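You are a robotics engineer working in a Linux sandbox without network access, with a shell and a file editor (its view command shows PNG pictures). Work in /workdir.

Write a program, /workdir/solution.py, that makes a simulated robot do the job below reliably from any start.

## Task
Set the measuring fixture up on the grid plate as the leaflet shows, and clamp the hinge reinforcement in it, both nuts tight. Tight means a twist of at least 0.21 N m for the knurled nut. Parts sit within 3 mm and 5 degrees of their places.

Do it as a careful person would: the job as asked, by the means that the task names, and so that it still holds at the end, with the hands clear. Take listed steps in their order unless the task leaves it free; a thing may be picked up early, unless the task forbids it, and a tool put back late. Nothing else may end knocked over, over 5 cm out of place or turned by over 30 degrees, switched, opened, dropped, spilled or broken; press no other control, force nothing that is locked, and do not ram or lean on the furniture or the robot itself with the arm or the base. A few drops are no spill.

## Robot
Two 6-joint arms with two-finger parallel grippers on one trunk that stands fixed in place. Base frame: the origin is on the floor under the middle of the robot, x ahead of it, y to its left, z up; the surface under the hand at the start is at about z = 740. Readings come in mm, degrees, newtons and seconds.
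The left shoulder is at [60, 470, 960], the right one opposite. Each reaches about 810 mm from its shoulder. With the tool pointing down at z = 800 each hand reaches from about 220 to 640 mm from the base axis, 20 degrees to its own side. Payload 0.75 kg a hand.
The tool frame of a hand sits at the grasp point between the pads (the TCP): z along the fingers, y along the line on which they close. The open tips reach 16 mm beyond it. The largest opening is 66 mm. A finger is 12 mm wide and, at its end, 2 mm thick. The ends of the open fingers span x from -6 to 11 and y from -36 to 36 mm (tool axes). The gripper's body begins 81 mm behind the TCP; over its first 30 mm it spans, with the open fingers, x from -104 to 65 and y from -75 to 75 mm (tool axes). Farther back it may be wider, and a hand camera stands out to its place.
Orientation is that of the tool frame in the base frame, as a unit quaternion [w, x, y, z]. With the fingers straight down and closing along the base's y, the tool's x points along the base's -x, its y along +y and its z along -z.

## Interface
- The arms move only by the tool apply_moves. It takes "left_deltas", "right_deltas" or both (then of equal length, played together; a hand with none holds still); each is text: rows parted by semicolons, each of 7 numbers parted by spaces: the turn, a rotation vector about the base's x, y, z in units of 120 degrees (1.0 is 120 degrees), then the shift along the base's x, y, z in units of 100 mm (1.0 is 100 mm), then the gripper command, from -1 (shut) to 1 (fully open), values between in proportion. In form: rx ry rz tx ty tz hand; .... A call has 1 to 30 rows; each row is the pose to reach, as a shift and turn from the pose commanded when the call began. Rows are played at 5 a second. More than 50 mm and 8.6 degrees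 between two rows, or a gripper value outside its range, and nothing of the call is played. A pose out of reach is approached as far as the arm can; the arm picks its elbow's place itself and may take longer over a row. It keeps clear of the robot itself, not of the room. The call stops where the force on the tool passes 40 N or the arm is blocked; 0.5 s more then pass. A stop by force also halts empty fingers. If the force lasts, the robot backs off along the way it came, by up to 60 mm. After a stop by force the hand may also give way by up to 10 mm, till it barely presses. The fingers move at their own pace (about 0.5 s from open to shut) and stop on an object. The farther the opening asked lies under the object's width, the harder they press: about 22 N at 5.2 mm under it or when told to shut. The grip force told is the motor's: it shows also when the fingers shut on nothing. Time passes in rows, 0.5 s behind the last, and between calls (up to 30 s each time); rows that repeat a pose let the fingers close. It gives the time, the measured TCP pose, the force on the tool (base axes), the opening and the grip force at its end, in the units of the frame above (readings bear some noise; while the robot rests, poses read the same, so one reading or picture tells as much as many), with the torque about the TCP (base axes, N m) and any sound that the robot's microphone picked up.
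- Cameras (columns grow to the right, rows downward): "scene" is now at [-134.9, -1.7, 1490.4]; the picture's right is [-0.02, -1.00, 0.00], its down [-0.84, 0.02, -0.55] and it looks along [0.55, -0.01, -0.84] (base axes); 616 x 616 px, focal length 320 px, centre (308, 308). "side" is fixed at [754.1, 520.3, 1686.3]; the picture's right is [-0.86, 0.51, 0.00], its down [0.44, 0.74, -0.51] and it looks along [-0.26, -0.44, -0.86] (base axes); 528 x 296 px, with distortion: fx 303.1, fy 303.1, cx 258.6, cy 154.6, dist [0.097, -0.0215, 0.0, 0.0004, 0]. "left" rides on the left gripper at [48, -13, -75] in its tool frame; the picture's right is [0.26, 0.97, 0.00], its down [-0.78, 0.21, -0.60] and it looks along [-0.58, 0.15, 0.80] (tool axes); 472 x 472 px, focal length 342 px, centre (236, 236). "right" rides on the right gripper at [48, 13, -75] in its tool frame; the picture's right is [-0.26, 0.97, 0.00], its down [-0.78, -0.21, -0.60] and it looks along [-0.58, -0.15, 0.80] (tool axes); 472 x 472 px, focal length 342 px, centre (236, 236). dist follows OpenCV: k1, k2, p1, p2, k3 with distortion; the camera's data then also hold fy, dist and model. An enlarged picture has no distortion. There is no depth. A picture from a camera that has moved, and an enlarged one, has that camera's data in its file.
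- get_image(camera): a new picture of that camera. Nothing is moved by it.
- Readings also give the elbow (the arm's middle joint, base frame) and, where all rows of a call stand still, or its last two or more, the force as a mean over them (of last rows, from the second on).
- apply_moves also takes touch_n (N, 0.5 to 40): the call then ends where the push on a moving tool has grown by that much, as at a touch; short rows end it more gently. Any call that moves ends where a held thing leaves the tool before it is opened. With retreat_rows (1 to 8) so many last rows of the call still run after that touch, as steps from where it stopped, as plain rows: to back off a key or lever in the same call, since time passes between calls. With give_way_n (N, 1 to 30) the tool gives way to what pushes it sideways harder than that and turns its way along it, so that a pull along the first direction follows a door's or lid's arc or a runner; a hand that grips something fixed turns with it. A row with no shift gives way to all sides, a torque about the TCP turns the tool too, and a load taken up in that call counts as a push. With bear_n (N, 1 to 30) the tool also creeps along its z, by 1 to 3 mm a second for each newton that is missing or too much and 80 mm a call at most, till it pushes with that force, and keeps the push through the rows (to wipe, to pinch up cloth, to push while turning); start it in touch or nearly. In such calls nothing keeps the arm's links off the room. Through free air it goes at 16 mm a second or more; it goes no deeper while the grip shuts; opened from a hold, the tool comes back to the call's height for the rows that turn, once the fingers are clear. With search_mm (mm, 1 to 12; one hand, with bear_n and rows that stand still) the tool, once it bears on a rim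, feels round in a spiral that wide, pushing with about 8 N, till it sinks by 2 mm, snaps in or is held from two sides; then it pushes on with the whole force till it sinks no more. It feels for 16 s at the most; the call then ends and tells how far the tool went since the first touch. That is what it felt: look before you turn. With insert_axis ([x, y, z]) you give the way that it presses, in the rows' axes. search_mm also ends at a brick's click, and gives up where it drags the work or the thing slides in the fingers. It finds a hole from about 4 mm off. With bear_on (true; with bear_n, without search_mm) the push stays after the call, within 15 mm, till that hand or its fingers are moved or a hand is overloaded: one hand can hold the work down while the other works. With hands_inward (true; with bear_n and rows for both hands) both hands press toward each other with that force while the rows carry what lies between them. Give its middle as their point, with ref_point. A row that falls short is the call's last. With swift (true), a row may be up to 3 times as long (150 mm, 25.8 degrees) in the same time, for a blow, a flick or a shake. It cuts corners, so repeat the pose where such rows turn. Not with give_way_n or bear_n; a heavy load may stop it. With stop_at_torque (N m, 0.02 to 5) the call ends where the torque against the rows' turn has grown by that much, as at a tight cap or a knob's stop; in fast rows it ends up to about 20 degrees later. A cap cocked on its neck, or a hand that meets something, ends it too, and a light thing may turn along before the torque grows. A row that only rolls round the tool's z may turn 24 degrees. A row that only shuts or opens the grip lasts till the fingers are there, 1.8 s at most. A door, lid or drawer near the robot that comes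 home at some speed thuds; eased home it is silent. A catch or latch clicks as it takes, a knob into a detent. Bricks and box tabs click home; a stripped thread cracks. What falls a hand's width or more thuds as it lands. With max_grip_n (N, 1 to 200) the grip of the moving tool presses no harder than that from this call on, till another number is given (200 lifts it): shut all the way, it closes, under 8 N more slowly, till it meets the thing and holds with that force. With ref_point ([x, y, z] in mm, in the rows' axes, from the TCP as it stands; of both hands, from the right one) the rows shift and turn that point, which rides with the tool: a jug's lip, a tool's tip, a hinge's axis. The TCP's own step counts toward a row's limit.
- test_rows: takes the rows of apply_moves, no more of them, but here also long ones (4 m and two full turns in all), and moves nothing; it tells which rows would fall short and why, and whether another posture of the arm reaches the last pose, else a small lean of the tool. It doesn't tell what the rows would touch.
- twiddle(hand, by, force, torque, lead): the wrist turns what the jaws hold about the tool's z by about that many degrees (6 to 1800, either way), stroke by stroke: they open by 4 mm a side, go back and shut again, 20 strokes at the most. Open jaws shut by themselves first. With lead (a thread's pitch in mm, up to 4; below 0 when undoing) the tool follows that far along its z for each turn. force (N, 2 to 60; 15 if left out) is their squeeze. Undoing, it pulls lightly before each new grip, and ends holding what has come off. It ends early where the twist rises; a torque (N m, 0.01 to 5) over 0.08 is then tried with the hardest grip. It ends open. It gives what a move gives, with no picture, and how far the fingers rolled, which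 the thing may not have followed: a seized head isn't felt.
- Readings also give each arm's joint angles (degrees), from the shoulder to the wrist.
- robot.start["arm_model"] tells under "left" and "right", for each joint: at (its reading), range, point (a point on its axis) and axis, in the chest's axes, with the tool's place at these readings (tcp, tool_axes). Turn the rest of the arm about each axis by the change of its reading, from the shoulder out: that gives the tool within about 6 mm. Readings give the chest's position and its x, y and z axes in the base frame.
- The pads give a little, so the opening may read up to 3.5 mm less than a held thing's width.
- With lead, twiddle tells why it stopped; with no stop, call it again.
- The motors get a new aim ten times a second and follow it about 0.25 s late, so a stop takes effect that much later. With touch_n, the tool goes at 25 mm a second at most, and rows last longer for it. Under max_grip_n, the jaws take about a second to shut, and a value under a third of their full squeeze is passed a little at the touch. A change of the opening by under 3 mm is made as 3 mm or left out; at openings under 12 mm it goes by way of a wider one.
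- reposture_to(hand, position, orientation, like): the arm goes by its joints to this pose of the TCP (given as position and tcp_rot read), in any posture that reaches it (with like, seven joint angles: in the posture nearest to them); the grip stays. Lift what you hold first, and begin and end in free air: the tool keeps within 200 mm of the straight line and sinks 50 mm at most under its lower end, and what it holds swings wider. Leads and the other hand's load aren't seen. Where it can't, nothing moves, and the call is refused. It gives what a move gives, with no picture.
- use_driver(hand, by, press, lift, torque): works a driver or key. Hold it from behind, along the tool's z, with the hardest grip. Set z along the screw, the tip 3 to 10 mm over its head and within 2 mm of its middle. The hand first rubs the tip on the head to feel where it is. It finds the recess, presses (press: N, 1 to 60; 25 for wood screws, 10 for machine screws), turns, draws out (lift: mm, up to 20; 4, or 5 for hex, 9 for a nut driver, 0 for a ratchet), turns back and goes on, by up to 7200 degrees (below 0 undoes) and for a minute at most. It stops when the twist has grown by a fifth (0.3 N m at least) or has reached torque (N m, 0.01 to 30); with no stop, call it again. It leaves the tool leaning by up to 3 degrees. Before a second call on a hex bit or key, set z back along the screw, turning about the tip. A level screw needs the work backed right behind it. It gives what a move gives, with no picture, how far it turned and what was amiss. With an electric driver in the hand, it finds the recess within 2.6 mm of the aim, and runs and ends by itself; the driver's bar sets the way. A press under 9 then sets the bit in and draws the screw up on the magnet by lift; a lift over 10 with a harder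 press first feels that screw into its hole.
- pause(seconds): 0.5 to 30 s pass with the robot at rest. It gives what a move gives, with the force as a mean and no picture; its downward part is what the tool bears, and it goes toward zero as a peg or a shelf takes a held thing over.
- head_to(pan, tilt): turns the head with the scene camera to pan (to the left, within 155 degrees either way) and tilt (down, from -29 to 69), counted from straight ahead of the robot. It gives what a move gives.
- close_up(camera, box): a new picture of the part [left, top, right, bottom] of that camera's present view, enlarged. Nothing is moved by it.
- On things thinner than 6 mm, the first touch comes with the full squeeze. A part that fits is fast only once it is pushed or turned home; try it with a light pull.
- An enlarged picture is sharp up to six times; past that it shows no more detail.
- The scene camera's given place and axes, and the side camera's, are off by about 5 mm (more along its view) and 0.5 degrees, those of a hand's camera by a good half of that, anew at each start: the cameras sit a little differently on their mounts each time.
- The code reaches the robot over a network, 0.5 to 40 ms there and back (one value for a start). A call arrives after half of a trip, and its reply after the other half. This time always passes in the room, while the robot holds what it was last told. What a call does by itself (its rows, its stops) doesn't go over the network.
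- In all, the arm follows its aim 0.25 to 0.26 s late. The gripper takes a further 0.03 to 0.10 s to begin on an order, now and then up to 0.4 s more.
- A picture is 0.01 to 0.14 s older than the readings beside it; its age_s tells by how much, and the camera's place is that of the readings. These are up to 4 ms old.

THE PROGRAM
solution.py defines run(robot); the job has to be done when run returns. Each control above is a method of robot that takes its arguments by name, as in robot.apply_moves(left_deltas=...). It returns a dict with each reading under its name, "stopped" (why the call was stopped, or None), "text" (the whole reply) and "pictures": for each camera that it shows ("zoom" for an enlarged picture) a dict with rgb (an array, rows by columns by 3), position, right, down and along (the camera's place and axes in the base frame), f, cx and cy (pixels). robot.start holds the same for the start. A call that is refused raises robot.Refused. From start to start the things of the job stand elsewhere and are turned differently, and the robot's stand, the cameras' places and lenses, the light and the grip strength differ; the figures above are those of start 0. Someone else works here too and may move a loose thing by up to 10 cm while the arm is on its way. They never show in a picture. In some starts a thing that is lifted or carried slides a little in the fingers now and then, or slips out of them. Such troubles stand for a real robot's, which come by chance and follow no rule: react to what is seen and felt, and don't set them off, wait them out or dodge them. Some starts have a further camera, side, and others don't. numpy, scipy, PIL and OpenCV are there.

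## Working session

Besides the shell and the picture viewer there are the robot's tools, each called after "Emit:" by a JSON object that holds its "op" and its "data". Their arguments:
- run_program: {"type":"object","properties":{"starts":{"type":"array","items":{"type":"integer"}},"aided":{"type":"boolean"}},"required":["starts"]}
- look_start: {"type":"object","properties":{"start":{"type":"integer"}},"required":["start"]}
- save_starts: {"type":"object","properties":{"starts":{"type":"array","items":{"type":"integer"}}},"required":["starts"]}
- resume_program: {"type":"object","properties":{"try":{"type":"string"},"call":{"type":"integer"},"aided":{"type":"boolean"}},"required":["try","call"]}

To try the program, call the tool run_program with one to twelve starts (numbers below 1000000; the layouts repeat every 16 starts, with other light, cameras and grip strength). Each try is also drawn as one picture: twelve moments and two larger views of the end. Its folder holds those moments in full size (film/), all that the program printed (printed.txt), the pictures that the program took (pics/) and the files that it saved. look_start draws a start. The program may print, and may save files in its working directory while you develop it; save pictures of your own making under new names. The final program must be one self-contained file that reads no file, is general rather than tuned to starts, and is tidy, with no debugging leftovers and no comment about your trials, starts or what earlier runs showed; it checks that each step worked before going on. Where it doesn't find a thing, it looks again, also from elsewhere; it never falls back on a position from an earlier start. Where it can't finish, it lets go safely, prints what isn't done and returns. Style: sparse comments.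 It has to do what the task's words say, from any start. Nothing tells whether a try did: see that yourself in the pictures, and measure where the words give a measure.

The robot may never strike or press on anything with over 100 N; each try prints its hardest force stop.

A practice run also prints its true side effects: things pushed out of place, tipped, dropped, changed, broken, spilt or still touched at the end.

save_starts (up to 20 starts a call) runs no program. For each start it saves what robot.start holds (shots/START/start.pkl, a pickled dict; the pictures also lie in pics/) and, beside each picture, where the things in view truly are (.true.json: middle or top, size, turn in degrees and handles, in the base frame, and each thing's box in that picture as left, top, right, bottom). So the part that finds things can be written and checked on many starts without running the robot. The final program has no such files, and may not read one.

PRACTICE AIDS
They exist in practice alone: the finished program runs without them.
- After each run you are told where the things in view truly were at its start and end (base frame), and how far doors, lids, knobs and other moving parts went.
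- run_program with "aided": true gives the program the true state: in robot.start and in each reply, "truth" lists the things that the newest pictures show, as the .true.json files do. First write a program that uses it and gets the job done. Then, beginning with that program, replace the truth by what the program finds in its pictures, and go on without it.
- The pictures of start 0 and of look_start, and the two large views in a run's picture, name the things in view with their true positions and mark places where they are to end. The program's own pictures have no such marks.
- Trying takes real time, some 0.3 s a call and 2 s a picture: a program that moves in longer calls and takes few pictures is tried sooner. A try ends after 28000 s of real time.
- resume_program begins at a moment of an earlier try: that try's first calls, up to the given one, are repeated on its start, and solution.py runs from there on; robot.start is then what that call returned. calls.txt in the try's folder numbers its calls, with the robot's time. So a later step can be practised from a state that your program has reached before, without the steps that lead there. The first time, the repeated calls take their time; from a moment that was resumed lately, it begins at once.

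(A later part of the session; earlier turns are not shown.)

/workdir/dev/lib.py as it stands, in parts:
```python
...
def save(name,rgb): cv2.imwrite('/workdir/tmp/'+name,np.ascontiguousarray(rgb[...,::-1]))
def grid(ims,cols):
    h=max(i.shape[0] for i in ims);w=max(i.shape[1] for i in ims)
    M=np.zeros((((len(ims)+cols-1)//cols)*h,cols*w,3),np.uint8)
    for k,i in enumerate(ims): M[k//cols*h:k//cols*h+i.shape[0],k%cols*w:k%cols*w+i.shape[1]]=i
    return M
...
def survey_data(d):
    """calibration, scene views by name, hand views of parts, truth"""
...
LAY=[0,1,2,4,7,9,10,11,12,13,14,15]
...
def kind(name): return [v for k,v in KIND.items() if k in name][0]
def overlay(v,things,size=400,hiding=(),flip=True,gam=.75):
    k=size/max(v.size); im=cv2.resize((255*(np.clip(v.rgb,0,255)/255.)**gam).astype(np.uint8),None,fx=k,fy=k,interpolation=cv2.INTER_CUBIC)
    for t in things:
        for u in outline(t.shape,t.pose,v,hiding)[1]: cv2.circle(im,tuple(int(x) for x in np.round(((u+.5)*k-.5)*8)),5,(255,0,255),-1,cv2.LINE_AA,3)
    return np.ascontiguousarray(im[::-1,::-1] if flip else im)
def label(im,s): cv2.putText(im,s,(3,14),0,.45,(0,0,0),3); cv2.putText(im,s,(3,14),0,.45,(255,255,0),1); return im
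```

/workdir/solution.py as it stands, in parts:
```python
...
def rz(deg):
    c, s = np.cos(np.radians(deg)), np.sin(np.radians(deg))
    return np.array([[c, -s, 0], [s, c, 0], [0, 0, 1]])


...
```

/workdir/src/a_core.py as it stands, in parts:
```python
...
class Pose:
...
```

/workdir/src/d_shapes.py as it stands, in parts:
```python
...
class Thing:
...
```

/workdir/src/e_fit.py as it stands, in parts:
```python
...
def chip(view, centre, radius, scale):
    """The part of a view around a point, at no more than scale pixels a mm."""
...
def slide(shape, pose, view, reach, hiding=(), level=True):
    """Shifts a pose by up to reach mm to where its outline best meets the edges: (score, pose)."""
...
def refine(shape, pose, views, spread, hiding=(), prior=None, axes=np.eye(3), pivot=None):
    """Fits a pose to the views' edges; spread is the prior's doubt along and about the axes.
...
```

```bash
cd /workdir; cat src/c_arm.py src/d_shapes.py src/e_fit.py
```

```text
# ---------------------------------------------------------------- moving the soft arms

LIMITS = np.array([[-165, 165], [-98, 66], [38, 170], [-165, 165], [9, 120], [-168, 168]], float)
PLAY = np.array([0.22, 0.56, 0.55, 0.3, 0.36, 0.3])
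SAG = np.array([0, -0.198, -0.1, -1, -0.5, 0])
OPEN = 66.0


class Trouble(Exception):
    """A step did not go as planned."""


def within_limits(q):
    return q is not None and bool(((q >= LIMITS[:, 0]) & (q <= LIMITS[:, 1])).all())


def joint_line(hand, start, goal, step=40.0):
    """Joint angles from start to goal, eased in and out, about step mm a row at most."""
    probe = [fk(hand, start + (goal - start) * t) for t in np.linspace(0, 1, 7)]
    length = max(max(norm(b.p - a.p), 5.4 * norm(turn_of(b.R @ a.R.T))) for a, b in zip(probe, probe[1:]))
    count = int(np.ceil(max(6 * length, 4 * abs(goal - start).max(), 1) / step))
    paces = np.r_[0.5, np.ones(count - 1), 0.5] if count > 1 else np.ones(1)
    return [start + (goal - start) * t for t in np.cumsum(paces) / paces.sum()]


class Arm:
    """One arm. Its commands lead the wanted joint angles by the joints' friction and sag."""

    def __init__(self, rig, hand):
        self.rig, self.hand = rig, hand
        self.opening = OPEN
        self.bias = np.zeros(6)
        self.read(rig.robot.start)
        self.aim = fk(hand, self.q)

    def read(self, reply):
        self.q = read_joints(reply, self.hand)
        self.gap = float(reply[self.hand + "_finger_gap"])
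        self.squeeze = float(reply[self.hand + "_grasp_force"])

    @property
    def tool(self):
        return self.rig.calibration.tool(self.hand, self.q)

    def joints(self, pose):
        q = self.rig.calibration.joints(self.hand, pose)
        return q if within_limits(q) else None

    def lead(self, q, way):
        torques = gravity_torques(self.hand, q)
        return q + SAG * torques + way * (PLAY + [0, 0.088 * torques[1], 0, 0, 0, 0]) + self.bias

    def anchor(self, q=None):
        """Goes by the joints to q, which also makes the commanded pose known again."""
        q = self.lead(self.q if q is None else q, 0)
        self.aim = fk(self.hand, q)
        x, y, z, w = Rotation.from_matrix(self.aim.R).as_quat()
        self.rig.call("reposture_to", hand=self.hand, position=self.aim.p.tolist(),
                      orientation=[float(w), float(x), float(y), float(z)], like=np.insert(q, 2, 0).tolist())

    def play(self, commands, openings=None, **options):
        """Plays joint commands as rows; returns why the robot stopped, or None."""
        rows, last = [], self.aim
        for k, q in enumerate(commands):
            pose = fk(self.hand, q)
            spin = turn_of(pose.R @ last.R.T)
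            count = max(1, int(np.ceil(max(norm(pose.p - last.p) / 49, norm(spin) / 8.4))))
            opening = self.opening if openings is None else openings[k]
            rows += [(Pose(last.p + (pose.p - last.p) * t, turn(spin * t) @ last.R), opening)
                     for t in np.arange(1, count + 1) / count]
            last = pose
        for k in range(0, len(rows), 30):
            text = "; ".join(" ".join(f"{v:.6f}" for v in (*turn_of(pose.R @ self.aim.R.T) / 120,
                                                           *(pose.p - self.aim.p) / 100, 2 * opening / OPEN - 1))
                             for pose, opening in rows[k:k + 30])
            reply = self.rig.call("apply_moves", **{self.hand + "_deltas": text}, **options)
            self.aim, self.opening = rows[k:k + 30][-1]
            if reply["stopped"]:
                self.aim = fk(self.hand, self.q)
                return reply["stopped"]
        return None

    def commands(self, path, start=None):
        at, commands = self.q.copy() if start is None else start.copy(), []
        way = np.zeros(6)
        for q in path:
            moving = abs(q - at) > 0.03
            way, at = np.where(moving, np.sign(q - at), way), np.where(moving, q, at)
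            commands.append(self.lead(q, way))
        return commands

    def follow(self, path, **options):
        return self.play(self.commands(path), **options)

    def line(self, goal, step=12.0, start=None):
        """Joint angles along the straight way of the tool to the goal, or None out of reach."""
        start = start or self.tool
        spin = turn_of(goal.R @ start.R.T)
        count = int(np.ceil(max(norm(goal.p - start.p), 4 * norm(spin), 0.1) / step))
        path = [self.joints(Pose(start.p + (goal.p - start.p) * t, turn(spin * t) @ start.R))
                for t in np.arange(1, count + 1) / count]
        return None if any(q is None for q in path) else path

    def rest(self):
        """The command that leaves each joint in the middle of its friction."""
        return self.lead(self.q, 0)

    def settle(self, goal, within=0.5, tries=8, point=(0, 0, 0), upright=0.5, slack=1.0):
        """Brings a point of the tool to its place in the goal pose, moving as few joints as it can."""
        push = np.zeros(6)
        for attempt in range(tries + 1):
            tool = self.tool
            miss, spin = goal(point) - tool(point), turn_of(goal.R @ tool.R.T)
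            if (norm(miss[:2]) < within and abs(miss[2]) < slack and norm(spin) < 2 * upright) or attempt == tries:
                return norm(miss[:2])
            J = jacobian(self.hand, self.q)
            J[:3] += np.radians(np.cross(J[3:].T, tool.R @ point)).T
            A = J * np.array([1 / within, 1 / within, 1 / slack] + [0.6 / upright] * 3)[:, None]
            b = np.r_[miss[:2] / within, miss[2] / slack, 0.6 * spin / upright]
            options = []
            for chosen in itertools.product((0, 1), repeat=6):
                change = np.linalg.lstsq(A * chosen, b, rcond=1e-6)[0]
                options.append((norm(A @ change - b) ** 2 + 0.25 * sum(chosen) + 0.1 * change @ change, change))
            change = min(options[1:], key=lambda option: option[0])[1]
            way, before = np.sign(change) * (abs(change) > 1e-6), self.q
            push = np.where(push * way > 0, push, 0)
            if self.play([self.lead(before + change, way) + push] * 2 + [self.lead(before + change, 0)]):
                raise Trouble("the arm was stopped")
            push += 0.6 * (before + change - self.q) * abs(way)

    def grip(self, opening, **options):
        self.play([self.rest()] * 3, [opening] * 3, **options)


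class Rig:
    """The robot with its two arms and its cameras."""

    def __init__(self, robot):
        self.robot = robot
        self.calibration = Calibration(Pose())
        self.arms = {hand: Arm(self, hand) for hand in SIDE}
        self.lenses = {name: View(picture) for name, picture in robot.start["pictures"].items()}

    def call(self, name, **arguments):
        reply = getattr(self.robot, name)(**arguments)
        if "left_position" in reply:
            for arm in self.arms.values():
                arm.read(reply)
        return reply

    def camera(self, name):
        if name in SIDE:
            return self.arms[name].tool * self.calibration.mount(name)
        return self.lenses[name].pose

    def picture(self, name):
        view = View(self.call("get_image", camera=name)["pictures"][name])
        if name in SIDE:
            view.pose = self.camera(name)
        return view

    def close_up(self, name, points, margin=10.0, most=6.0):
        """An enlarged picture of what lies within margin mm of the points."""
        lens, pose = self.lenses[name], self.camera(name)
        points = np.reshape(points, (-1, 3))
        uv = lens.project(points, pose)
        extra = margin * lens.f / max(pose.local(points)[:, 2].min(), 30)
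        side = lens.size.min()
        half = np.clip(np.ptp(uv, axis=0).max() / 2 + extra, side / most / 2, side / 2)
        if half > 0.45 * side and name in SIDE:
            return self.picture(name)
        middle = np.clip((uv.min(0) + uv.max(0)) / 2 + 0.5, half, lens.size - half)
        reply = self.call("close_up", camera=name, box=np.r_[middle - half, middle + half].tolist())
        view = View(reply["pictures"]["zoom"])
        view.pose = pose
        return view


# ---------------------------------------------------------------- the shapes of things

def circle(radius, centre=(0, 0, 0), count=24, start=0.0, end=360.0):
    a = np.radians(np.linspace(start, end, count + 1))
    return np.column_stack([radius * np.cos(a), radius * np.sin(a), 0 * a]) + centre


def box(xs, ys, zs):
    return np.array(list(itertools.product(xs, ys, zs)), float)


def loop(*corners):
    return np.array(corners + corners[:1], float)


def along(line, step):
    """Evenly spaced points on a polyline, and its direction at each."""
    ends = np.r_[0, np.cumsum(norm(np.diff(line, axis=0)))]
    count = max(1, round(ends[-1] / step))
    at = (np.arange(count) + 0.5) * ends[-1] / count
    points = np.column_stack([np.interp(at, ends, column) for column in line.T])
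    return points, unit(np.diff(line, axis=0))[np.searchsorted(ends, at) - 1]


class Solid:
    """The convex hull of some corners."""

    def __init__(self, corners, colour="grey"):
        hull = ConvexHull(corners)
        planes = np.unique(hull.equations.round(4), axis=0)
        self.normals, self.offsets = planes[:, :3].T, planes[:, 3]
        self.corners, self.colour = hull.points[hull.vertices], colour
        self.facets = hull.points[hull.simplices]

    def distance(self, points):
        return (points @ self.normals + self.offsets).max(-1)

    def blocks(self, points, eye, grow):
        start = points @ self.normals + self.offsets - grow
        slope = eye @ self.normals + self.offsets - grow - start
        crossing = -start / np.where(abs(slope) < 1e-9, 1e-9, slope)
        return np.where(slope < 0, crossing, 0).max(1).clip(0) < np.where(slope >= 0, crossing, 1).min(1)

    def skin(self, step):
        """Points all over its surface, about step apart."""
        points = []
        for facet in self.facets:
            n = int(np.ceil(2 * norm(facet - np.roll(facet, 1, 0)).max() / step))
            i, j = np.triu_indices(n + 1)
            points.append(np.column_stack([i, j - i, n - j]) @ facet / n)
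        points = np.vstack(points)
        points = points[np.argsort(-((points @ self.normals + self.offsets) > -0.01).sum(1), kind="stable")]
        return points[np.unique(np.floor(points / step), axis=0, return_index=True)[1]]


class Shape:
    def __init__(self, name, solids, lines=(), step=1.5):
        self.name, self.solids, self.step = name, solids, step
        self.corners = np.vstack([solid.corners for solid in solids])
        self.middle = (self.corners.min(0) + self.corners.max(0)) / 2
        self.size = norm(self.corners - self.middle).max()
        self.height = self.corners[:, 2].max()
        self.lines = [along(line, step) for line in lines]
        skins = [solid.skin(3 * step) for solid in solids]
        self.skin = np.vstack(skins)
        self.colours = np.repeat([solid.colour for solid in solids], [len(skin) for skin in skins])

    def edges(self, eye):
        """Points on its edges, their directions, and how far each can be trusted."""
        return [(points, runs, np.ones(len(points))) for points, runs in self.lines]

    def distance(self, points):
        return np.min([solid.distance(points) for solid in self.solids], axis=0)

    def blocks(self, points, eye, grow=-0.2):
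        return np.any([solid.blocks(points, eye, grow) for solid in self.solids], axis=0)


class Turned(Shape):
    """A body of revolution: pieces of (colour, [(radius, height), ...]), bores of (radius, height), a ball."""

    def __init__(self, name, pieces, bores=(), ball=None):
        solids = [Solid(np.vstack([circle(r, UP * z)[1:] for r, z in profile]), colour) for colour, profile in pieces]
        if ball:
            solids.append(Solid(np.vstack([circle(ball[0] * np.cos(a), UP * (ball[1] + ball[0] * np.sin(a)), 12)[1:]
                                           for a in np.radians(np.linspace(-80, 80, 9))]), "white"))
        super().__init__(name, solids, [circle(r, UP * z, 48) for r, z in bores], 1.0)
        self.ball, self.flanks, self.rims = ball, [], []
        for _, profile in pieces:
            self.flanks += [pair for pair in zip(profile, profile[1:]) if pair[1][1] - pair[0][1] > 1.2]
            runs = unit(np.diff([(0, profile[0][1]), *profile, (0, profile[-1][1])], axis=0))
            for (r, z), pair in zip(profile, zip(runs, runs[1:])):
                points, tangents = along(circle(r, UP * z, 48), self.step)
                faces = [unit(points * [1, 1, 0]) * dz - UP * dr for dr, dz in pair]
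                self.rims.append((points, tangents, faces, 0.7 if pair[0] @ pair[1] < 0.3 else 0.15))

    def edges(self, eye):
        lines = []
        for (r0, z0), (r1, z1) in self.flanks:
            cosine = (r0 + (r1 - r0) * (eye[2] - z0) / (z1 - z0)) / np.hypot(eye[0], eye[1])
            for side in (1, -1) if abs(cosine) < 1 else ():
                out = rz(heading(eye) + side * np.degrees(np.arccos(cosine)))[:, 0]
                lines.append(np.array([out * r0 + UP * z0, out * r1 + UP * z1]))
        if self.ball:
            radius, to_eye = self.ball[0], eye - UP * self.ball[1]
            sine = radius / norm(to_eye)
            rim = circle(radius * np.sqrt(1 - sine ** 2), UP * radius * sine, 48)
            lines.append(rim @ between(UP, unit(to_eye)).T + UP * self.ball[1])
        edges = [(points, runs, np.ones(len(points))) for points, runs in (along(line, self.step) for line in lines)]
        for points, runs, faces, crease in self.rims:
            shown = sum(((eye - points) * face).sum(1) > 0 for face in faces)
            edges.append((points[shown > 0], runs[shown > 0], np.where(shown == 1, 1.0, crease)[shown > 0]))
        return edges + [(points, runs, 0.3 * trust) for points, runs, trust in super().edges(eye)]


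def drum(radius, low, high, below=0.0, above=0.0):
    """The profile of a cylinder with chamfered ends."""
    return ([(radius - below, low)] * (below > 0) + [(radius, low + below), (radius, high - above)]
            + [(radius - above, high)] * (above > 0))


def column(name, colour, top):
    return Turned(name, [("grey", drum(5, 0, 14, 1.5)), (colour, drum(11, 14, top, 0, 0.8))], [(4.8, top)])


def sleeve(name, colour, radius, top, chamfer):
    return Turned(name, [(colour, drum(radius, 0, top, chamfer, chamfer))], [(4.8, top), (4.8, 0)])


def clamp_finger():
    """Its hole is on the z axis, and it points along -x."""
    rims = [np.vstack([circle(11, UP * z, 12, -90, 90), circle(11, (-46, 0, z), 12, 90, 270), [[0, -11, z]]])
            for z in (0, 10)]
    return Shape("clamp finger", [Solid(np.vstack(rims), "orange")], rims + [circle(4.5, UP * z) for z in (0, 10)])


def hinge_reinforcement():
    """In the plate's axes when it is in place; z counts from the underside of its low part."""
    bends = [(100, 0), (-25, 0), (-45, 20), (-100, 20)]
    solids = [Solid([(x, y, z + dz) for x in xs for y, z in pair for dz in (0, top)])
              for pair in zip(bends, bends[1:]) for xs, top in (((-43, 43), 2), ((-43, -41), 10))]
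    block = [np.vstack([circle(3, (9 * a, 6 + 19 * b, z), 3, start, start + 90)
                        for a, b, start in ((1, 1, 0), (-1, 1, 90), (-1, -1, 180), (1, -1, 270))] + [[[12, 25, z]]])
             for z in (2, 18)]
    lines = [np.array([(x, y, z + dz) for y, z in bends], float) for x, dz in ((43, 0), (43, 2), (-43, 0), (-43, 10))]
    lines += [np.array([(-43, y, z + dz), (43, y, z + dz)], float) for y, z in bends[::3] for dz in (0, 2)]
    slot = np.vstack([circle(5.3, (-25, -73.5, 22), 12, 0, 180), circle(5.3, (-25, -76.5, 22), 12, 180, 360)])
    lines += block + [slot, circle(5.3, (-25, 75, 2))] + [circle(3.8, (0, y, 18)) for y in (-5, 17)]
    return Shape("hinge reinforcement", solids + [Solid(np.vstack(block), "dark")], lines, 2.0)


def rack(name, xs, ys, border):
    corners = box((-border[0], border[0]), (-border[1], border[1]), (0, 22))
    lines = [loop(*corners[[k, k + 2, k + 6, k + 4]]) for k in (0, 1)]
    return Shape(name, [Solid(corners, "dark")], lines + [circle(5.8, (x, y, 22)) for x in xs for y in ys], 3.0)


GOLD, BLUE = column("gold column", "gold", 44), column("blue column", "blue", 64)
PAD = Turned("rest pad", [("red", drum(4, 0, 10, 1.5)), ("red", drum(9, 10, 20, 0, 0.8))])
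PIN = Turned("locating pin", [("grey", drum(4, 0, 10, 1.5)), ("grey", drum(9, 10, 20)),
                              ("grey", [(5, 20), (5, 23), (1.5, 33)])])
SPHERE = Turned("reference sphere", [("black", drum(5, 0, 14, 1.5)), ("black", drum(9, 14, 32, 0, 1)),
                                     ("black", drum(4, 32, 48))], ball=(12.5, 59))
BLACK_SPACER, WHITE_SPACER = sleeve("black spacer", "black", 10, 42, 0.5), sleeve("white spacer", "white", 10, 62, 0.5)
NUT = Turned("knurled nut", [("gold", drum(9, 0, 4)), ("gold", drum(13.8, 4, 16, 0, 1))], [(4.8, 16), (4.8, 0)])
FINGER, HINGE = clamp_finger(), hinge_reinforcement()
RACKS = {rack("wide rack", (-30, 30), (-60, 0, 60), (55, 85)): (60, 300),
         rack("narrow rack", (0,), (-75, -25, 25, 75), (20, 95)): (-70, 300)}
LEAFLET = Shape("leaflet", [Solid(np.vstack([box((0, 120), (-210, 210), (0,)), box((100,), (-210, 210), (280,))]),
                                  "white")], [loop((0, -210, 0), (0, 210, 0), (100, 210, 280), (100, -210, 280))], 8.0)
STUDS = {"left": GRID[3, 1] + UP * 62, "right": GRID[3, 4] + UP * 82}
PLATE = Shape("plate", [Solid(box((-100, 100), (-150, 150), (-20, 0))), Solid(box((-11, 11), (-172, 172), (-20, -8)))],
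              step=30.0)
STUD = Turned("stud", [("grey", [(4, -82), (4, 0)])])
JAW = Shape("jaw", [Solid(np.vstack([box((x0, x1), (0, thick), (z,)) for z, x0, x1, thick in (
    (16, -2, 7, 2.5), (-10, -11, 14, 12), (-52, -27, 27, 22), (-72, -22, 22, 22))]))], step=1.7)
PALM = {hand: Shape("palm", [Solid(box((-23, 23), (-75, 75), (-97, -72))), Solid(box((-42, 18), (-38, 38), (-140, -97))),
                             Solid(box((-112, -42), (-24, 24), (-140, -92))),
                             Solid(CAMERA[hand](box((-11, 11), (-11, 11), (-22, 0)))),
                             Solid(box((-24, 24), (-24, 24), (-230, -140)))], step=3.6) for hand in SIDE}


@dataclass(eq=False)
class Thing:
    shape: Shape
    pose: Pose
    score: float = 1.0
    placed: bool = False

    @property
    def middle(self):
        return self.pose(self.shape.middle)

    def distance(self, points):
        return self.shape.distance(self.pose.local(points))


def jaws(tool, gap):
    mirror = np.diag([1.0, -1, 1])
    return [Thing(JAW, tool * Pose([0, gap / 2, 0])), Thing(JAW, tool * Pose([0, -gap / 2, 0], mirror))]


# ---------------------------------------------------------------- fitting shapes to pictures

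def chip(view, centre, radius, scale):
    """The part of a view around a point, at no more than scale pixels a mm."""
    has = view.f / max(view.pose.local(centre)[2], 20)
    middle = view.project(centre)
    low = np.clip(middle - 1.25 * radius * has, 0, view.size - 16).astype(int)
    high = np.clip(middle + 1.25 * radius * has, low + 16, view.size).astype(int)
    small = copy.copy(view)
    small.rgb = view.rgb[low[1]:high[1], low[0]:high[0]].astype(np.float32)
    factor = min(1.0, scale / has)
    if factor < 1:
        small.rgb = cv2.resize(small.rgb, None, fx=factor, fy=factor, interpolation=cv2.INTER_AREA)
    small.f, small.centre = view.f * factor, (view.centre - low + 0.5) * factor - 0.5
    small.size, small.scale = np.array(small.rgb.shape[1::-1]), has * factor
    smooth = cv2.GaussianBlur(small.rgb, (0, 0), 0.8)
    small.slopes = [cv2.Sobel(smooth, cv2.CV_32F, 1 - k, k, scale=0.125) for k in (0, 1)]
    gx, gy = small.slopes
    xx, yy, xy = (gx * gx).sum(2), (gy * gy).sum(2), (gx * gy).sum(2)
    small.noise = 2.2 * np.sqrt(np.percentile(xx + yy, 40)) + 0.3
    small.field = np.dstack([xx - yy, 2 * xy]) / (xx + yy + small.noise ** 2)[..., None]
    return small


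def hidden(points, eye, things):
    out = np.zeros(len(points), bool)
    for thing in things:
        out |= thing.shape.blocks(thing.pose.local(points), thing.pose.local(eye), 0.0 if thing.placed else 0.7)
    return out


def outline(shape, pose, view, hiding=()):
    """The edge points that show, their pixels and normals there, and the trust in each."""
    eye = pose.local(view.pose.p)
    points, tangents, trust = (np.concatenate(part) for part in zip(*shape.edges(eye)))
    facing = ~shape.blocks(points, eye)
    points, tangents = pose(points[facing]), tangents[facing] @ pose.R.T
    uv = view.project(points)
    shows = view.inside(uv, 3) & ~hidden(points, view.pose.p, hiding)
    run = unit(view.project(points + 0.1 * tangents) - uv)
    return points[shows], uv[shows], (run[:, ::-1] * [1, -1])[shows], trust[facing][shows]


def doubled(normals):
    return np.column_stack([normals[:, 0] ** 2 - normals[:, 1] ** 2, 2 * normals[:, 0] * normals[:, 1]])


def slide(shape, pose, view, reach, hiding=(), level=True):
    """Shifts a pose by up to reach mm to where its outline best meets the edges: (score, pose)."""
    _, uv, normals, trust = outline(shape, pose, view, hiding)
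    if len(uv) < 20:
        return 0.0, pose
    r = int(reach * view.scale) + 1
    low = uv.min(0).astype(int) - 1
    width, height = uv.max(0).astype(int) - low + 3
    template = np.zeros((height, width, 2), np.float32)
    np.add.at(template, tuple((np.round(uv).astype(int) - low).T[::-1]), doubled(normals) * trust[:, None] / trust.sum())
    field = np.pad(view.field, ((r, r), (r, r), (0, 0)))[low[1]:low[1] + height + 2 * r, low[0]:low[0] + width + 2 * r]
    _, score, _, shift = cv2.minMaxLoc(cv2.matchTemplate(np.ascontiguousarray(field), template, cv2.TM_CCORR))
    middle = pose(shape.middle)
    pixel = view.project(middle) + shift - r
    to = view.on_level(pixel, middle[2]) if level else view.pose.p + view.rays(pixel) * view.pose.local(middle)[2]
    return score, pose.shifted(to - middle)


def nearest_edges(view, uv, normals, reach):
    """How far along each normal the nearest good edge lies (pixels), and how good it is."""
    steps = np.arange(-reach - 1, reach + 1.01, 0.5)
    places = uv[:, None] + normals[:, None] * steps[:, None]
    gx, gy = (sample(slope, places) for slope in view.slopes)
    across = norm(gx * normals[:, None, :1] + gy * normals[:, None, 1:])
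    clear = across ** 2 / ((gx ** 2 + gy ** 2).sum(2) + view.noise ** 2)
    peak = (across[:, 1:-1] >= across[:, :-2]) & (across[:, 1:-1] >= across[:, 2:])
    merit = peak * (clear ** 3 * across ** 0.3 * np.exp(-(steps / reach) ** 2))[:, 1:-1]
    rows, k = np.arange(len(uv)), merit.argmax(1) + 1
    a, b, c = (across[rows, k + d] for d in (-1, 0, 1))
    offsets = steps[k] + 0.25 * np.clip((c - a) / np.maximum(2 * b - a - c, 1e-6), -1, 1)
    return offsets, np.clip(2.5 * clear[rows, k] - 1, 0, 1) * (merit.max(1) > 0)


def refine(shape, pose, views, spread, hiding=(), prior=None, axes=np.eye(3), pivot=None):
    """Fits a pose to the views' edges; spread is the prior's doubt along and about the axes.

    Returns the pose, the share of the outline that meets an edge, and the fit's covariance."""
    prior, spread = prior or pose, np.array(spread, float)
    pivot = shape.middle if pivot is None else pivot
    for reach in (2.0, 1.4, 1.0, 0.7, 0.5, 0.5):
        x = np.r_[(pose(pivot) - prior(pivot)) @ axes, turn_of(pose.R @ prior.R.T) @ axes]
        H, g, met = np.diag(spread ** -2), -x / spread ** 2, []
        for view in views:
            points, uv, normals, trust = outline(shape, pose, view, hiding)
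            if len(uv) < 12:
                continue
            offsets, good = nearest_edges(view, uv, normals, max(1.5, round(reach * view.scale)))
            local = view.pose.local(points)
            push = np.column_stack([normals, -(normals * local[:, :2]).sum(1) / local[:, 2]])
            push = (push * view.f / local[:, 2:]) @ view.pose.R.T
            J = np.hstack([push @ axes, np.radians(np.cross(points - pose(pivot), push)) @ axes])
            doubt = 0.35 + 0.05 * view.scale
            soft = max(doubt, 0.5 * (reach - 0.4) * view.scale)
            weights = trust * good / (2 * doubt * (1 + (offsets / soft) ** 2)) ** 2
            H, g = H + J.T @ (weights[:, None] * J), g + J.T @ (weights * offsets)
            met.append([trust @ (good * np.exp(-(offsets / (2.2 * doubt)) ** 2)), trust.sum()])
        if not met:
            return pose, 0.0, np.diag(spread ** 2)
        step = np.linalg.solve(H, g)
        pose = pose.turned(turn(axes @ step[3:]), pose(pivot)).shifted(axes @ step[:3])
    return pose, np.divide(*np.sum(met, axis=0)), np.linalg.inv(H)
```

```bash
cd /workdir; cat dev/lib.py dev/rec.py dev/build.py dev/x7.py; ls runs shots; ls shots/0 shots/0/pics
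```

```text
import glob,os,pickle,sys
_here=os.path.dirname(os.path.abspath(__file__))
exec(compile(''.join(open(f).read() for f in sorted(glob.glob(_here+'/../src/*.py'))),'all_src','exec'))
np.set_printoptions(precision=2, suppress=True, linewidth=200)
def save(name,rgb): cv2.imwrite('/workdir/tmp/'+name,np.ascontiguousarray(rgb[...,::-1]))
def grid(ims,cols):
    h=max(i.shape[0] for i in ims);w=max(i.shape[1] for i in ims)
    M=np.zeros((((len(ims)+cols-1)//cols)*h,cols*w,3),np.uint8)
    for k,i in enumerate(ims): M[k//cols*h:k//cols*h+i.shape[0],k%cols*w:k%cols*w+i.shape[1]]=i
    return M
def load(d):
    f=open(('/workdir/runs/' if '/' not in d else '')+d+'/log.pkl','rb'); L=[]
    while True:
        try: L.append(_Un(f).load())
        except (EOFError,pickle.UnpicklingError): return L
def mkview(d):
    v=View.__new__(View); v.__dict__.update(d); return v
class _Un(pickle.Unpickler):
    def persistent_load(s,i): return Pose(i[1],np.array(i[2]))
def rect(v,o,ex,ey,w,h,s=8,step=5,gam=.7):
    xs=np.arange(w[0]*s,w[1]*s)/s; ys=np.arange(h[1]*s,h[0]*s,-1)/s
    P=o+xs[None,:,None]*ex+ys[:,None,None]*ey
    im=sample(v.rgb,v.project(P)); im=(255*(im/255.)**gam).astype(np.uint8).copy()
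    for x in range(int(np.ceil(w[0]/step))*step,int(w[1]),step):
        c=int((x-w[0])*s); im[::4,c]=(255,255,0); cv2.putText(im,str(x),(c+1,im.shape[0]-3),0,.33,(255,0,0),1)
    for y in range(int(np.ceil(h[0]/step))*step,int(h[1]),step):
        r=min(int((h[1]-y)*s),im.shape[0]-1); im[r,::4]=(255,255,0); cv2.putText(im,str(y),(0,r-2),0,.33,(255,0,0),1)
    return im
def side(v,X,w,h,s=8,step=5):
    d=np.r_[X[:2]-v.pose.p[:2],0]; d/=norm(d); return rect(v,np.r_[X[:2],0],np.cross(d,UP),UP,w,h,s,step)
def top(v,X,zz,w,h,s=8,yaw=0,step=5): return rect(v,np.r_[X[:2],zz],rz(yaw)@[0,-1,0],rz(yaw)@[1,0,0],w,h,s,step)
def survey_data(d):
    """calibration, scene views by name, hand views of parts, truth"""
    d=glob.glob('/workdir/runs/00[67]_start%s'%d)[0]
    vals,pp,pR,sp,sR=pickle.load(open('/workdir/tmp/cal9.pkl','rb'))[d]
    cal=Calibration(Pose(pp,pR)); cal.values=vals; S={}; H=[]; T=None
    for l in load(d):
        if l[0]!='view': continue
        v=mkview(l[2])
        if isinstance(l[1],str):
            v.pose=Pose(sp,sR); S.setdefault(l[1],[]).append(v); T=T or l[3]
        else:
            v.pose=cal.tool(l[1][1],l[1][2])*cal.mount(l[1][1]); v.info=l[1]; v.tool=cal.tool(l[1][1],l[1][2]); H.append(v)
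    return cal,S,H,T
LAY=[0,1,2,4,7,9,10,11,12,13,14,15]
KIND={'gold':GOLD,'blue':BLUE,'pad':PAD,'pin':PIN,'sphere':SPHERE,'black':BLACK_SPACER,'white':WHITE_SPACER,'nut':NUT,'finger':FINGER,'hinge':HINGE}
def kind(name): return [v for k,v in KIND.items() if k in name][0]
def overlay(v,things,size=400,hiding=(),flip=True,gam=.75):
    k=size/max(v.size); im=cv2.resize((255*(np.clip(v.rgb,0,255)/255.)**gam).astype(np.uint8),None,fx=k,fy=k,interpolation=cv2.INTER_CUBIC)
    for t in things:
        for u in outline(t.shape,t.pose,v,hiding)[1]: cv2.circle(im,tuple(int(x) for x in np.round(((u+.5)*k-.5)*8)),5,(255,0,255),-1,cv2.LINE_AA,3)
    return np.ascontiguousarray(im[::-1,::-1] if flip else im)
def label(im,s): cv2.putText(im,s,(3,14),0,.45,(0,0,0),3); cv2.putText(im,s,(3,14),0,.45,(255,255,0),1); return im
import pickle as _pk, time as _tm, traceback as _tb
np.set_printoptions(precision=2, suppress=True, linewidth=200)
class _Pk(_pk.Pickler):
    def persistent_id(s,o):
        if isinstance(o,Pose): return ('Pose',o.p.tolist(),o.R.tolist())
class Recorder:
    def __init__(s, robot):
        s._r=robot; s.start=robot.start; s.Refused=robot.Refused; s.f=open('log.pkl','wb'); s.n=0; s.t=0; s.truth={}; s.last=robot.start; s.real=0
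        s.note('start',{},robot.start)
    def note(s,*item):
        _Pk(s.f).dump(item); s.f.flush()
    def __getattr__(s,name):
        f=getattr(s._r,name)
        def g(**kw):
            t=_tm.time(); r=f(**kw); s.real+=_tm.time()-t; s.n+=1; s.t=r.get('t',s.t)
            if 'left_position' in r: s.last=r
            s.reply=r
            s.note(name,kw,{k:v for k,v in r.items() if k!='pictures'})
            if r.get('stopped'): print('  [call %d STOP %s]'%(s.n,r['stopped']))
            return r
        return g
"""build.py [exp files...]: concatenates src (+ dev extras) into solution.py"""
import sys,glob
s=''.join(open(f).read() for f in sorted(glob.glob('/workdir/src/*.py')))
for f in sys.argv[1:]: s+='\n\n'+open('/workdir/dev/'+f).read()
open('/workdir/solution.py','w').write(s); compile(s,'solution.py','exec'); print(len(s.splitlines()),'lines')
def looking(hand, target, distance, azimuth, elevation, roll=0):
    axes = rz(azimuth) @ ry(elevation) @ np.array([[0.0, 0, 1], [1, 0, 0], [0, 1, 0]]) @ rz(roll)
    return Pose(target - distance * axes[:, 2], axes) * CAMERA[hand].inv()
def run(robot):
    robot=Recorder(robot); rig=Rig(robot)
    park={h:ik(h,Pose([250,520*SIDE[h],1020],tool_axes(15*SIDE[h],0))) for h in SIDE}
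    for h in SIDE: rig.arms[h].anchor(park[h])
    rig.call('head_to',pan=0,tilt=50)
    v=rig.picture('scene'); rig.lenses['scene']=v; robot.note('view','scene',v.__dict__,robot.reply.get('truth'))
    T=robot.reply.get('truth')
    for x,ys in ((330,(-480,-160,160,480)),(640,(-480,-160,160,480))):
        for y in ys:
            z=rig.close_up('scene',[[x+a,y+b,750] for a in(-155,155) for b in (-160,160)],25); robot.note('view','tile',z.__dict__,None)
    z=rig.close_up('scene',[[x,y,760] for x in(400,660) for y in (-320,330)],0); robot.note('view','plate',z.__dict__,None)
    t=_tm.time(); plate,s=match_grid(z,np.array([530,0,760.]),np.arange(-6,7,2),220,21); print(plate.p,plate.yaw,s,_tm.time()-t)
    z=rig.close_up('scene',plate(HOLES),40); robot.note('view','plate2',z.__dict__,None)
    z=rig.close_up('scene',plate([[200,-170,0],[200,170,0],[260,0,230]]),40); robot.note('view','leaflet',z.__dict__,None)
    cal=rig.calibration=Calibration(plate)
    for h,arm in rig.arms.items():
        az=azimuth_from(h,plate.p); C=[]
        for d,da,el,ro in itertools.product((200,260,330),(-45,0,45),(35,55,75),(-70,0,70)):
            pose=looking(h,plate([-15,30*SIDE[h],0]),d,az+da,el,ro); q=ik(h,pose)
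            if within_limits(q) and q[2]>50 and q[4]>18 and pose([[0,0,16],[62,0,-70],[-112,0,-92],[0,75,-72],[0,-75,-72]])[:,2].min()>875 and pose.p[0]<590: C.append((q,el,d,da,ro))
        Q=np.array([c[0] for c in C]); first=int(np.argmax([c[1]-abs(c[4])*.2-abs(c[3])*.2+c[2]*.01 for c in C])); pick=[first]; W=np.array([3,2,2,1,1.5,1])
        while len(pick)<9: pick.append(int(np.argmax(norm((Q[:,None]-Q[pick])*W).min(1))))
        order=[pick.pop(0)]
        while pick: order.append(pick.pop(int(np.argmin(norm(Q[pick]-Q[order[-1]])))))
        out=[]
        for k in order:
            arm.follow(joint_line(h,arm.q,Q[k])+[Q[k]]); v=rig.picture(h); robot.note('view',('cal',h,arm.q,C[k][1:]),v.__dict__,None)
            g=sight_plate(v,cal.plate,41,len([s for s in cal.sightings if s[0]==h])<2)
            if g is None or g.sum()<8: out.append('none'); continue
            cal.add(h,arm.q,v,g); out.append('%d/%.1f'%(g.sum(),cal.solve()[-1]))
        print(h,len(C),*out)
        mine=[t for t in T if (t['centre'][1]>0)==(h=='left')]
        rng=np.random.default_rng(int(abs(plate.p[1])*100)); rng.shuffle(mine); mine.sort(key=lambda t:-t['tilt'])
        for t in mine[:4]:
            X=np.array(t['centre'])
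            for tilt in (0,15,30,40,50):
                pose=Pose(X,tool_axes(azimuth_from(h,X),tilt))*Pose([0,0,-75]); pose=pose.raised(max(0,838-pose.p[2])); q=arm.joints(pose)
                if q is not None and q[2]>52 and not(pose.p[0]>640 and abs(pose.p[1]-plate.p[1])<260) and not (abs(pose.p[0]-620)<90 and abs(pose.p[1]-plate.p[1])<170): break
            else: continue
            hi=arm.joints(pose.raised(70)); up=arm.joints(arm.tool.raised(50))
            if hi is None or up is None: continue
            arm.follow(joint_line(h,arm.q,up)+joint_line(h,up,hi)+joint_line(h,hi,q)+[q])
            z=rig.close_up(h,X,max(t['size'])*.6+12); robot.note('view',('part',h,arm.q,t),z.__dict__,None)
        if h=='left':
            q=ik(h,Pose([480,200,930],tool_axes(-30,30))); up=arm.joints(arm.tool.raised(50)); arm.follow(joint_line(h,arm.q,up)+joint_line(h,up,q))
            for k in range(12):
                arm.play([arm.lead(q-1.2,-1),arm.lead(q,1)]+[arm.lead(q,1)]*(k//6)*2); robot.note('note','wander',k,arm.q-q,robot.t)
            for k in range(6):
                arm.play([arm.lead(q,0)]*2); robot.note('note','hold',k,arm.q-q,robot.t)
        up=arm.joints(arm.tool.raised(80)); arm.follow(joint_line(h,arm.q,up)+joint_line(h,up,park[h])); print()
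    print(cal.solve().round(1),cal.plate.p,cal.plate.yaw,robot.t,robot.n,robot.real); robot.note('cal',cal.values,cal.plate.__dict__)
runs:
002_start0
003_start0
003_start1
004_start0
004_start3
004_start7
004_start9
005_start0
006_start14
006_start2
007_start0
007_start1
007_start10
007_start11
007_start12
007_start13
007_start15
007_start4
007_start7
007_start9

shots:
0
1
10
11
12
13
14
15
2
3
4
5
6
7
8
9
shots/0:
pics
start.pkl

shots/0/pics:
000_left.json
000_left.png
000_left.true.json
000_right.json
000_right.png
000_right.true.json
000_scene.json
000_scene.png
000_scene.true.json
000_side.json
000_side.png
000_side.true.json
```

View /workdir/start0/pics/000_scene.png

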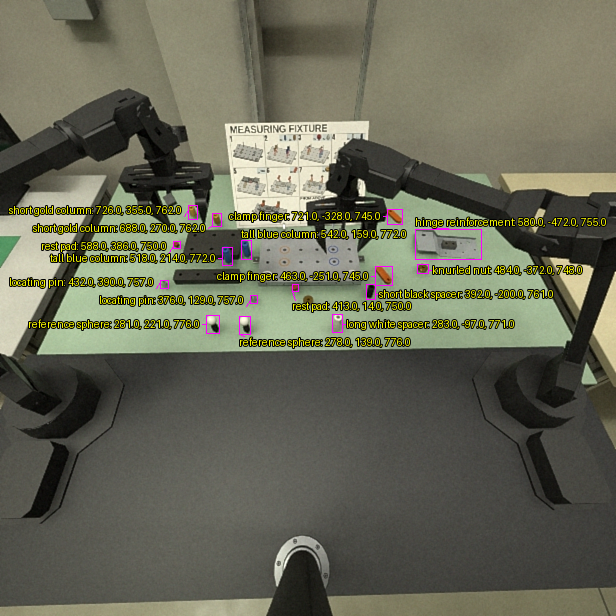

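```bash
cd /workdir; cat > dev/v6.py <<'E'
from lib import *
cal,S,H,T=survey_data(14)
print([ (v.size,round(v.f)) for v in S['tile']], S['scene'][0].pose.p)
t=S['tile']
ims=[cv2.resize(t[i].rgb,(400,400),interpolation=cv2.INTER_AREA) for i in (7,6,5,4,3,2,1,0)]
save('a.png',grid(ims,4))
save('b.png',S['leaflet'][0].rgb)
for x in T: print(x)
E
cd dev; python3 v6.py
```

```text
[(array([616, 616]), 1087), (array([616, 616]), 1279), (array([616, 616]), 1279), (array([616, 616]), 1087), (array([616, 616]), 1404), (array([616, 616]), 1611), (array([616, 616]), 1611), (array([616, 616]), 1404)] [-128.21   -0.42 1499.9 ]
{'name': 'short gold column', 'centre': [389.0, 71.0, 762.0], 'size': [22.0, 22.0, 44.0], 'yaw': -16.0, 'tilt': 0, 'foot_top_z': [740.0, 784.0]}
{'name': 'locating pin', 'centre': [626.0, 363.0, 757.0], 'size': [18.0, 18.0, 33.0], 'yaw': 68.0, 'tilt': 0, 'foot_top_z': [740.0, 773.0]}
{'name': 'short gold column', 'centre': [370.0, -23.0, 762.0], 'size': [22.0, 22.0, 44.0], 'yaw': -18.0, 'tilt': 0, 'foot_top_z': [740.0, 784.0]}
{'name': 'rest pad', 'centre': [482.0, 368.0, 750.0], 'size': [18.0, 18.0, 20.0], 'yaw': -165.0, 'tilt': 0, 'foot_top_z': [740.0, 760.0]}
{'name': 'tall blue column', 'centre': [737.0, 171.0, 772.0], 'size': [22.0, 22.0, 64.0], 'yaw': 93.0, 'tilt': 0, 'foot_top_z': [740.0, 804.0]}
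{'name': 'locating pin', 'centre': [506.0, -5.0, 766.0], 'size': [18.0, 18.0, 33.0], 'yaw': -172.0, 'tilt': 0, 'foot_top_z': [750.0, 783.0]}
{'name': 'tall blue column', 'centre': [637.0, 98.0, 772.0], 'size': [22.0, 22.0, 64.0], 'yaw': -27.0, 'tilt': 0, 'foot_top_z': [740.0, 804.0]}
{'name': 'rest pad', 'centre': [395.0, -170.0, 750.0], 'size': [18.0, 18.0, 20.0], 'yaw': 34.0, 'tilt': 180, 'foot_top_z': [740.0, 760.0]}
{'name': 'reference sphere', 'centre': [760.0, 218.0, 776.0], 'size': [25.0, 25.0, 72.0], 'yaw': 102.0, 'tilt': 0, 'foot_top_z': [740.0, 811.0]}
{'name': 'reference sphere', 'centre': [403.0, 294.0, 776.0], 'size': [25.0, 25.0, 72.0], 'yaw': -69.0, 'tilt': 0, 'foot_top_z': [740.0, 811.0]}
{'name': 'hinge reinforcement', 'centre': [671.0, -448.0, 755.0], 'size': [200.0, 86.0, 30.0], 'yaw': 62.0, 'tilt': 0, 'foot_top_z': [740.0, 770.0]}
{'name': 'short black spacer', 'centre': [628.0, -284.0, 761.0], 'size': [20.0, 19.0, 42.0], 'yaw': 110.0, 'tilt': 0, 'foot_top_z': [740.0, 782.0]}
{'name': 'clamp finger', 'centre': [445.0, -381.0, 745.0], 'size': [22.0, 68.0, 10.0], 'yaw': -135.0, 'tilt': 0, 'foot_top_z': [740.0, 750.0]}
{'name': 'long white spacer', 'centre': [401.0, -126.0, 771.0], 'size': [20.0, 19.0, 62.0], 'yaw': 61.0, 'tilt': 0, 'foot_top_z': [740.0, 802.0]}
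{'name': 'clamp finger', 'centre': [542.0, -347.0, 745.0], 'size': [22.0, 68.0, 10.0], 'yaw': -145.0, 'tilt': 0, 'foot_top_z': [740.0, 750.0]}
{'name': 'knurled nut', 'centre': [303.0, -139.0, 748.0], 'size': [28.0, 27.0, 16.0], 'yaw': -90.0, 'tilt': 0, 'foot_top_z': [740.0, 756.0]}
```

View /workdir/tmp/a.png

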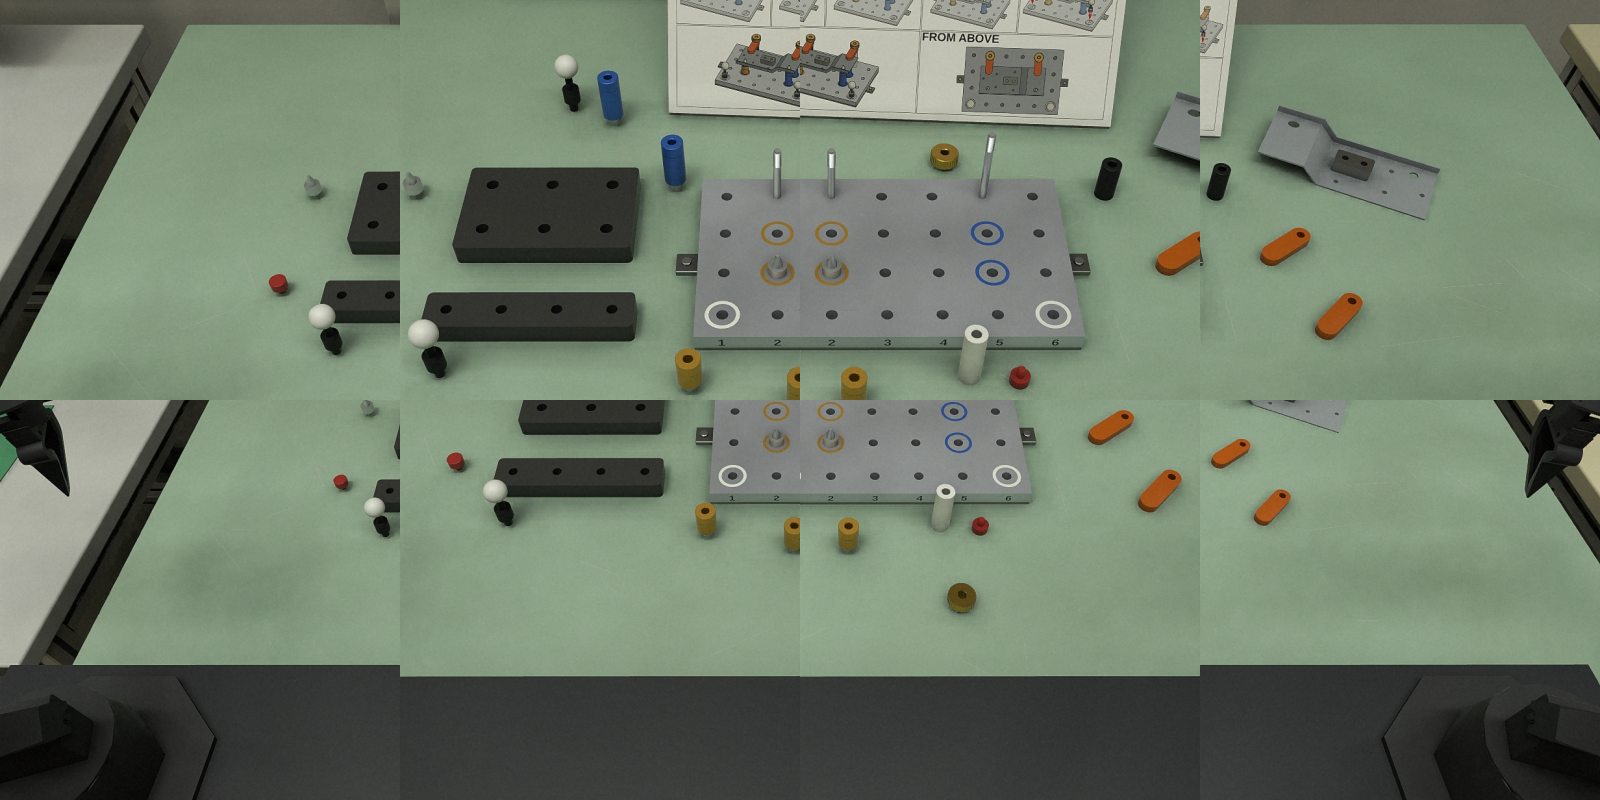

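View /workdir/tmp/b.png

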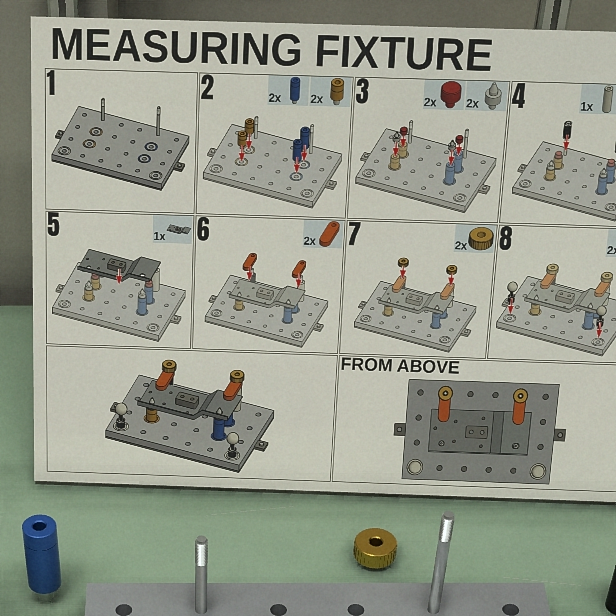

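```bash
cd /workdir/dev; cat > v7.py <<'E'
from lib import *
ims=[]
for L in LAY:
    cal,S,H,T=survey_data(L)
    for v in H:
        if v.info[0]=='part' and ('nut' in v.info[3]['name'] or 'hinge' in v.info[3]['name']):
            t=v.info[3]; sh=kind(t['name']); X=np.array(t['centre'])
            p=Pose([*X[:2],740],rz(t['yaw']+90))
            c=chip(v,X,sh.size+12,1.6); s,p=slide(sh,p,c,12)
            c=chip(v,p(sh.middle),sh.size+3,8); p,s,_=refine(sh,p,[c],[5,5,2,.1,.1,5])
            if sh is NUT and len(ims)<4: ims.append(label(overlay(c,[Thing(sh,p)]*(len(ims)%2),400,gam=.55),'%d %.2f z%.1f'%(L,s,p.p[2])))
            if sh is HINGE: print(L,s,p.p,p.yaw,v.pose.p); hin=(L,v,p) if 'hin' not in dir() or s>best else hin; best=max(s,best) if 'best' in dir() else s
L,v,p=hin
save('a.png',np.vstack([grid(ims,4),cv2.resize(overlay(v,[Thing(HINGE,p)],1600),(1600,1600))[350:1250]]))
E
python3 v7.py
```

```text
0 0.4880253840250577 [ 577.22 -476.92  739.19] 173.5289415085714 [ 533.86 -461.85  909.56]
1 0.4177953494766409 [ 628.5  -126.98  737.1 ] 76.28539137996815 [ 522.09 -173.47  878.35]
2 0.7324417899537811 [ 617.84 -255.21  739.97] -57.40313616379054 [ 408.28 -334.15  883.61]
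12 0.3994524051076569 [ 633.24 -259.14  739.56] -168.8864605376228 [ 547.55 -280.12  899.41]
14 0.6497093231865685 [ 673.82 -451.22  739.5 ] 152.23602099425526 [ 448.75 -456.83  884.76]
```

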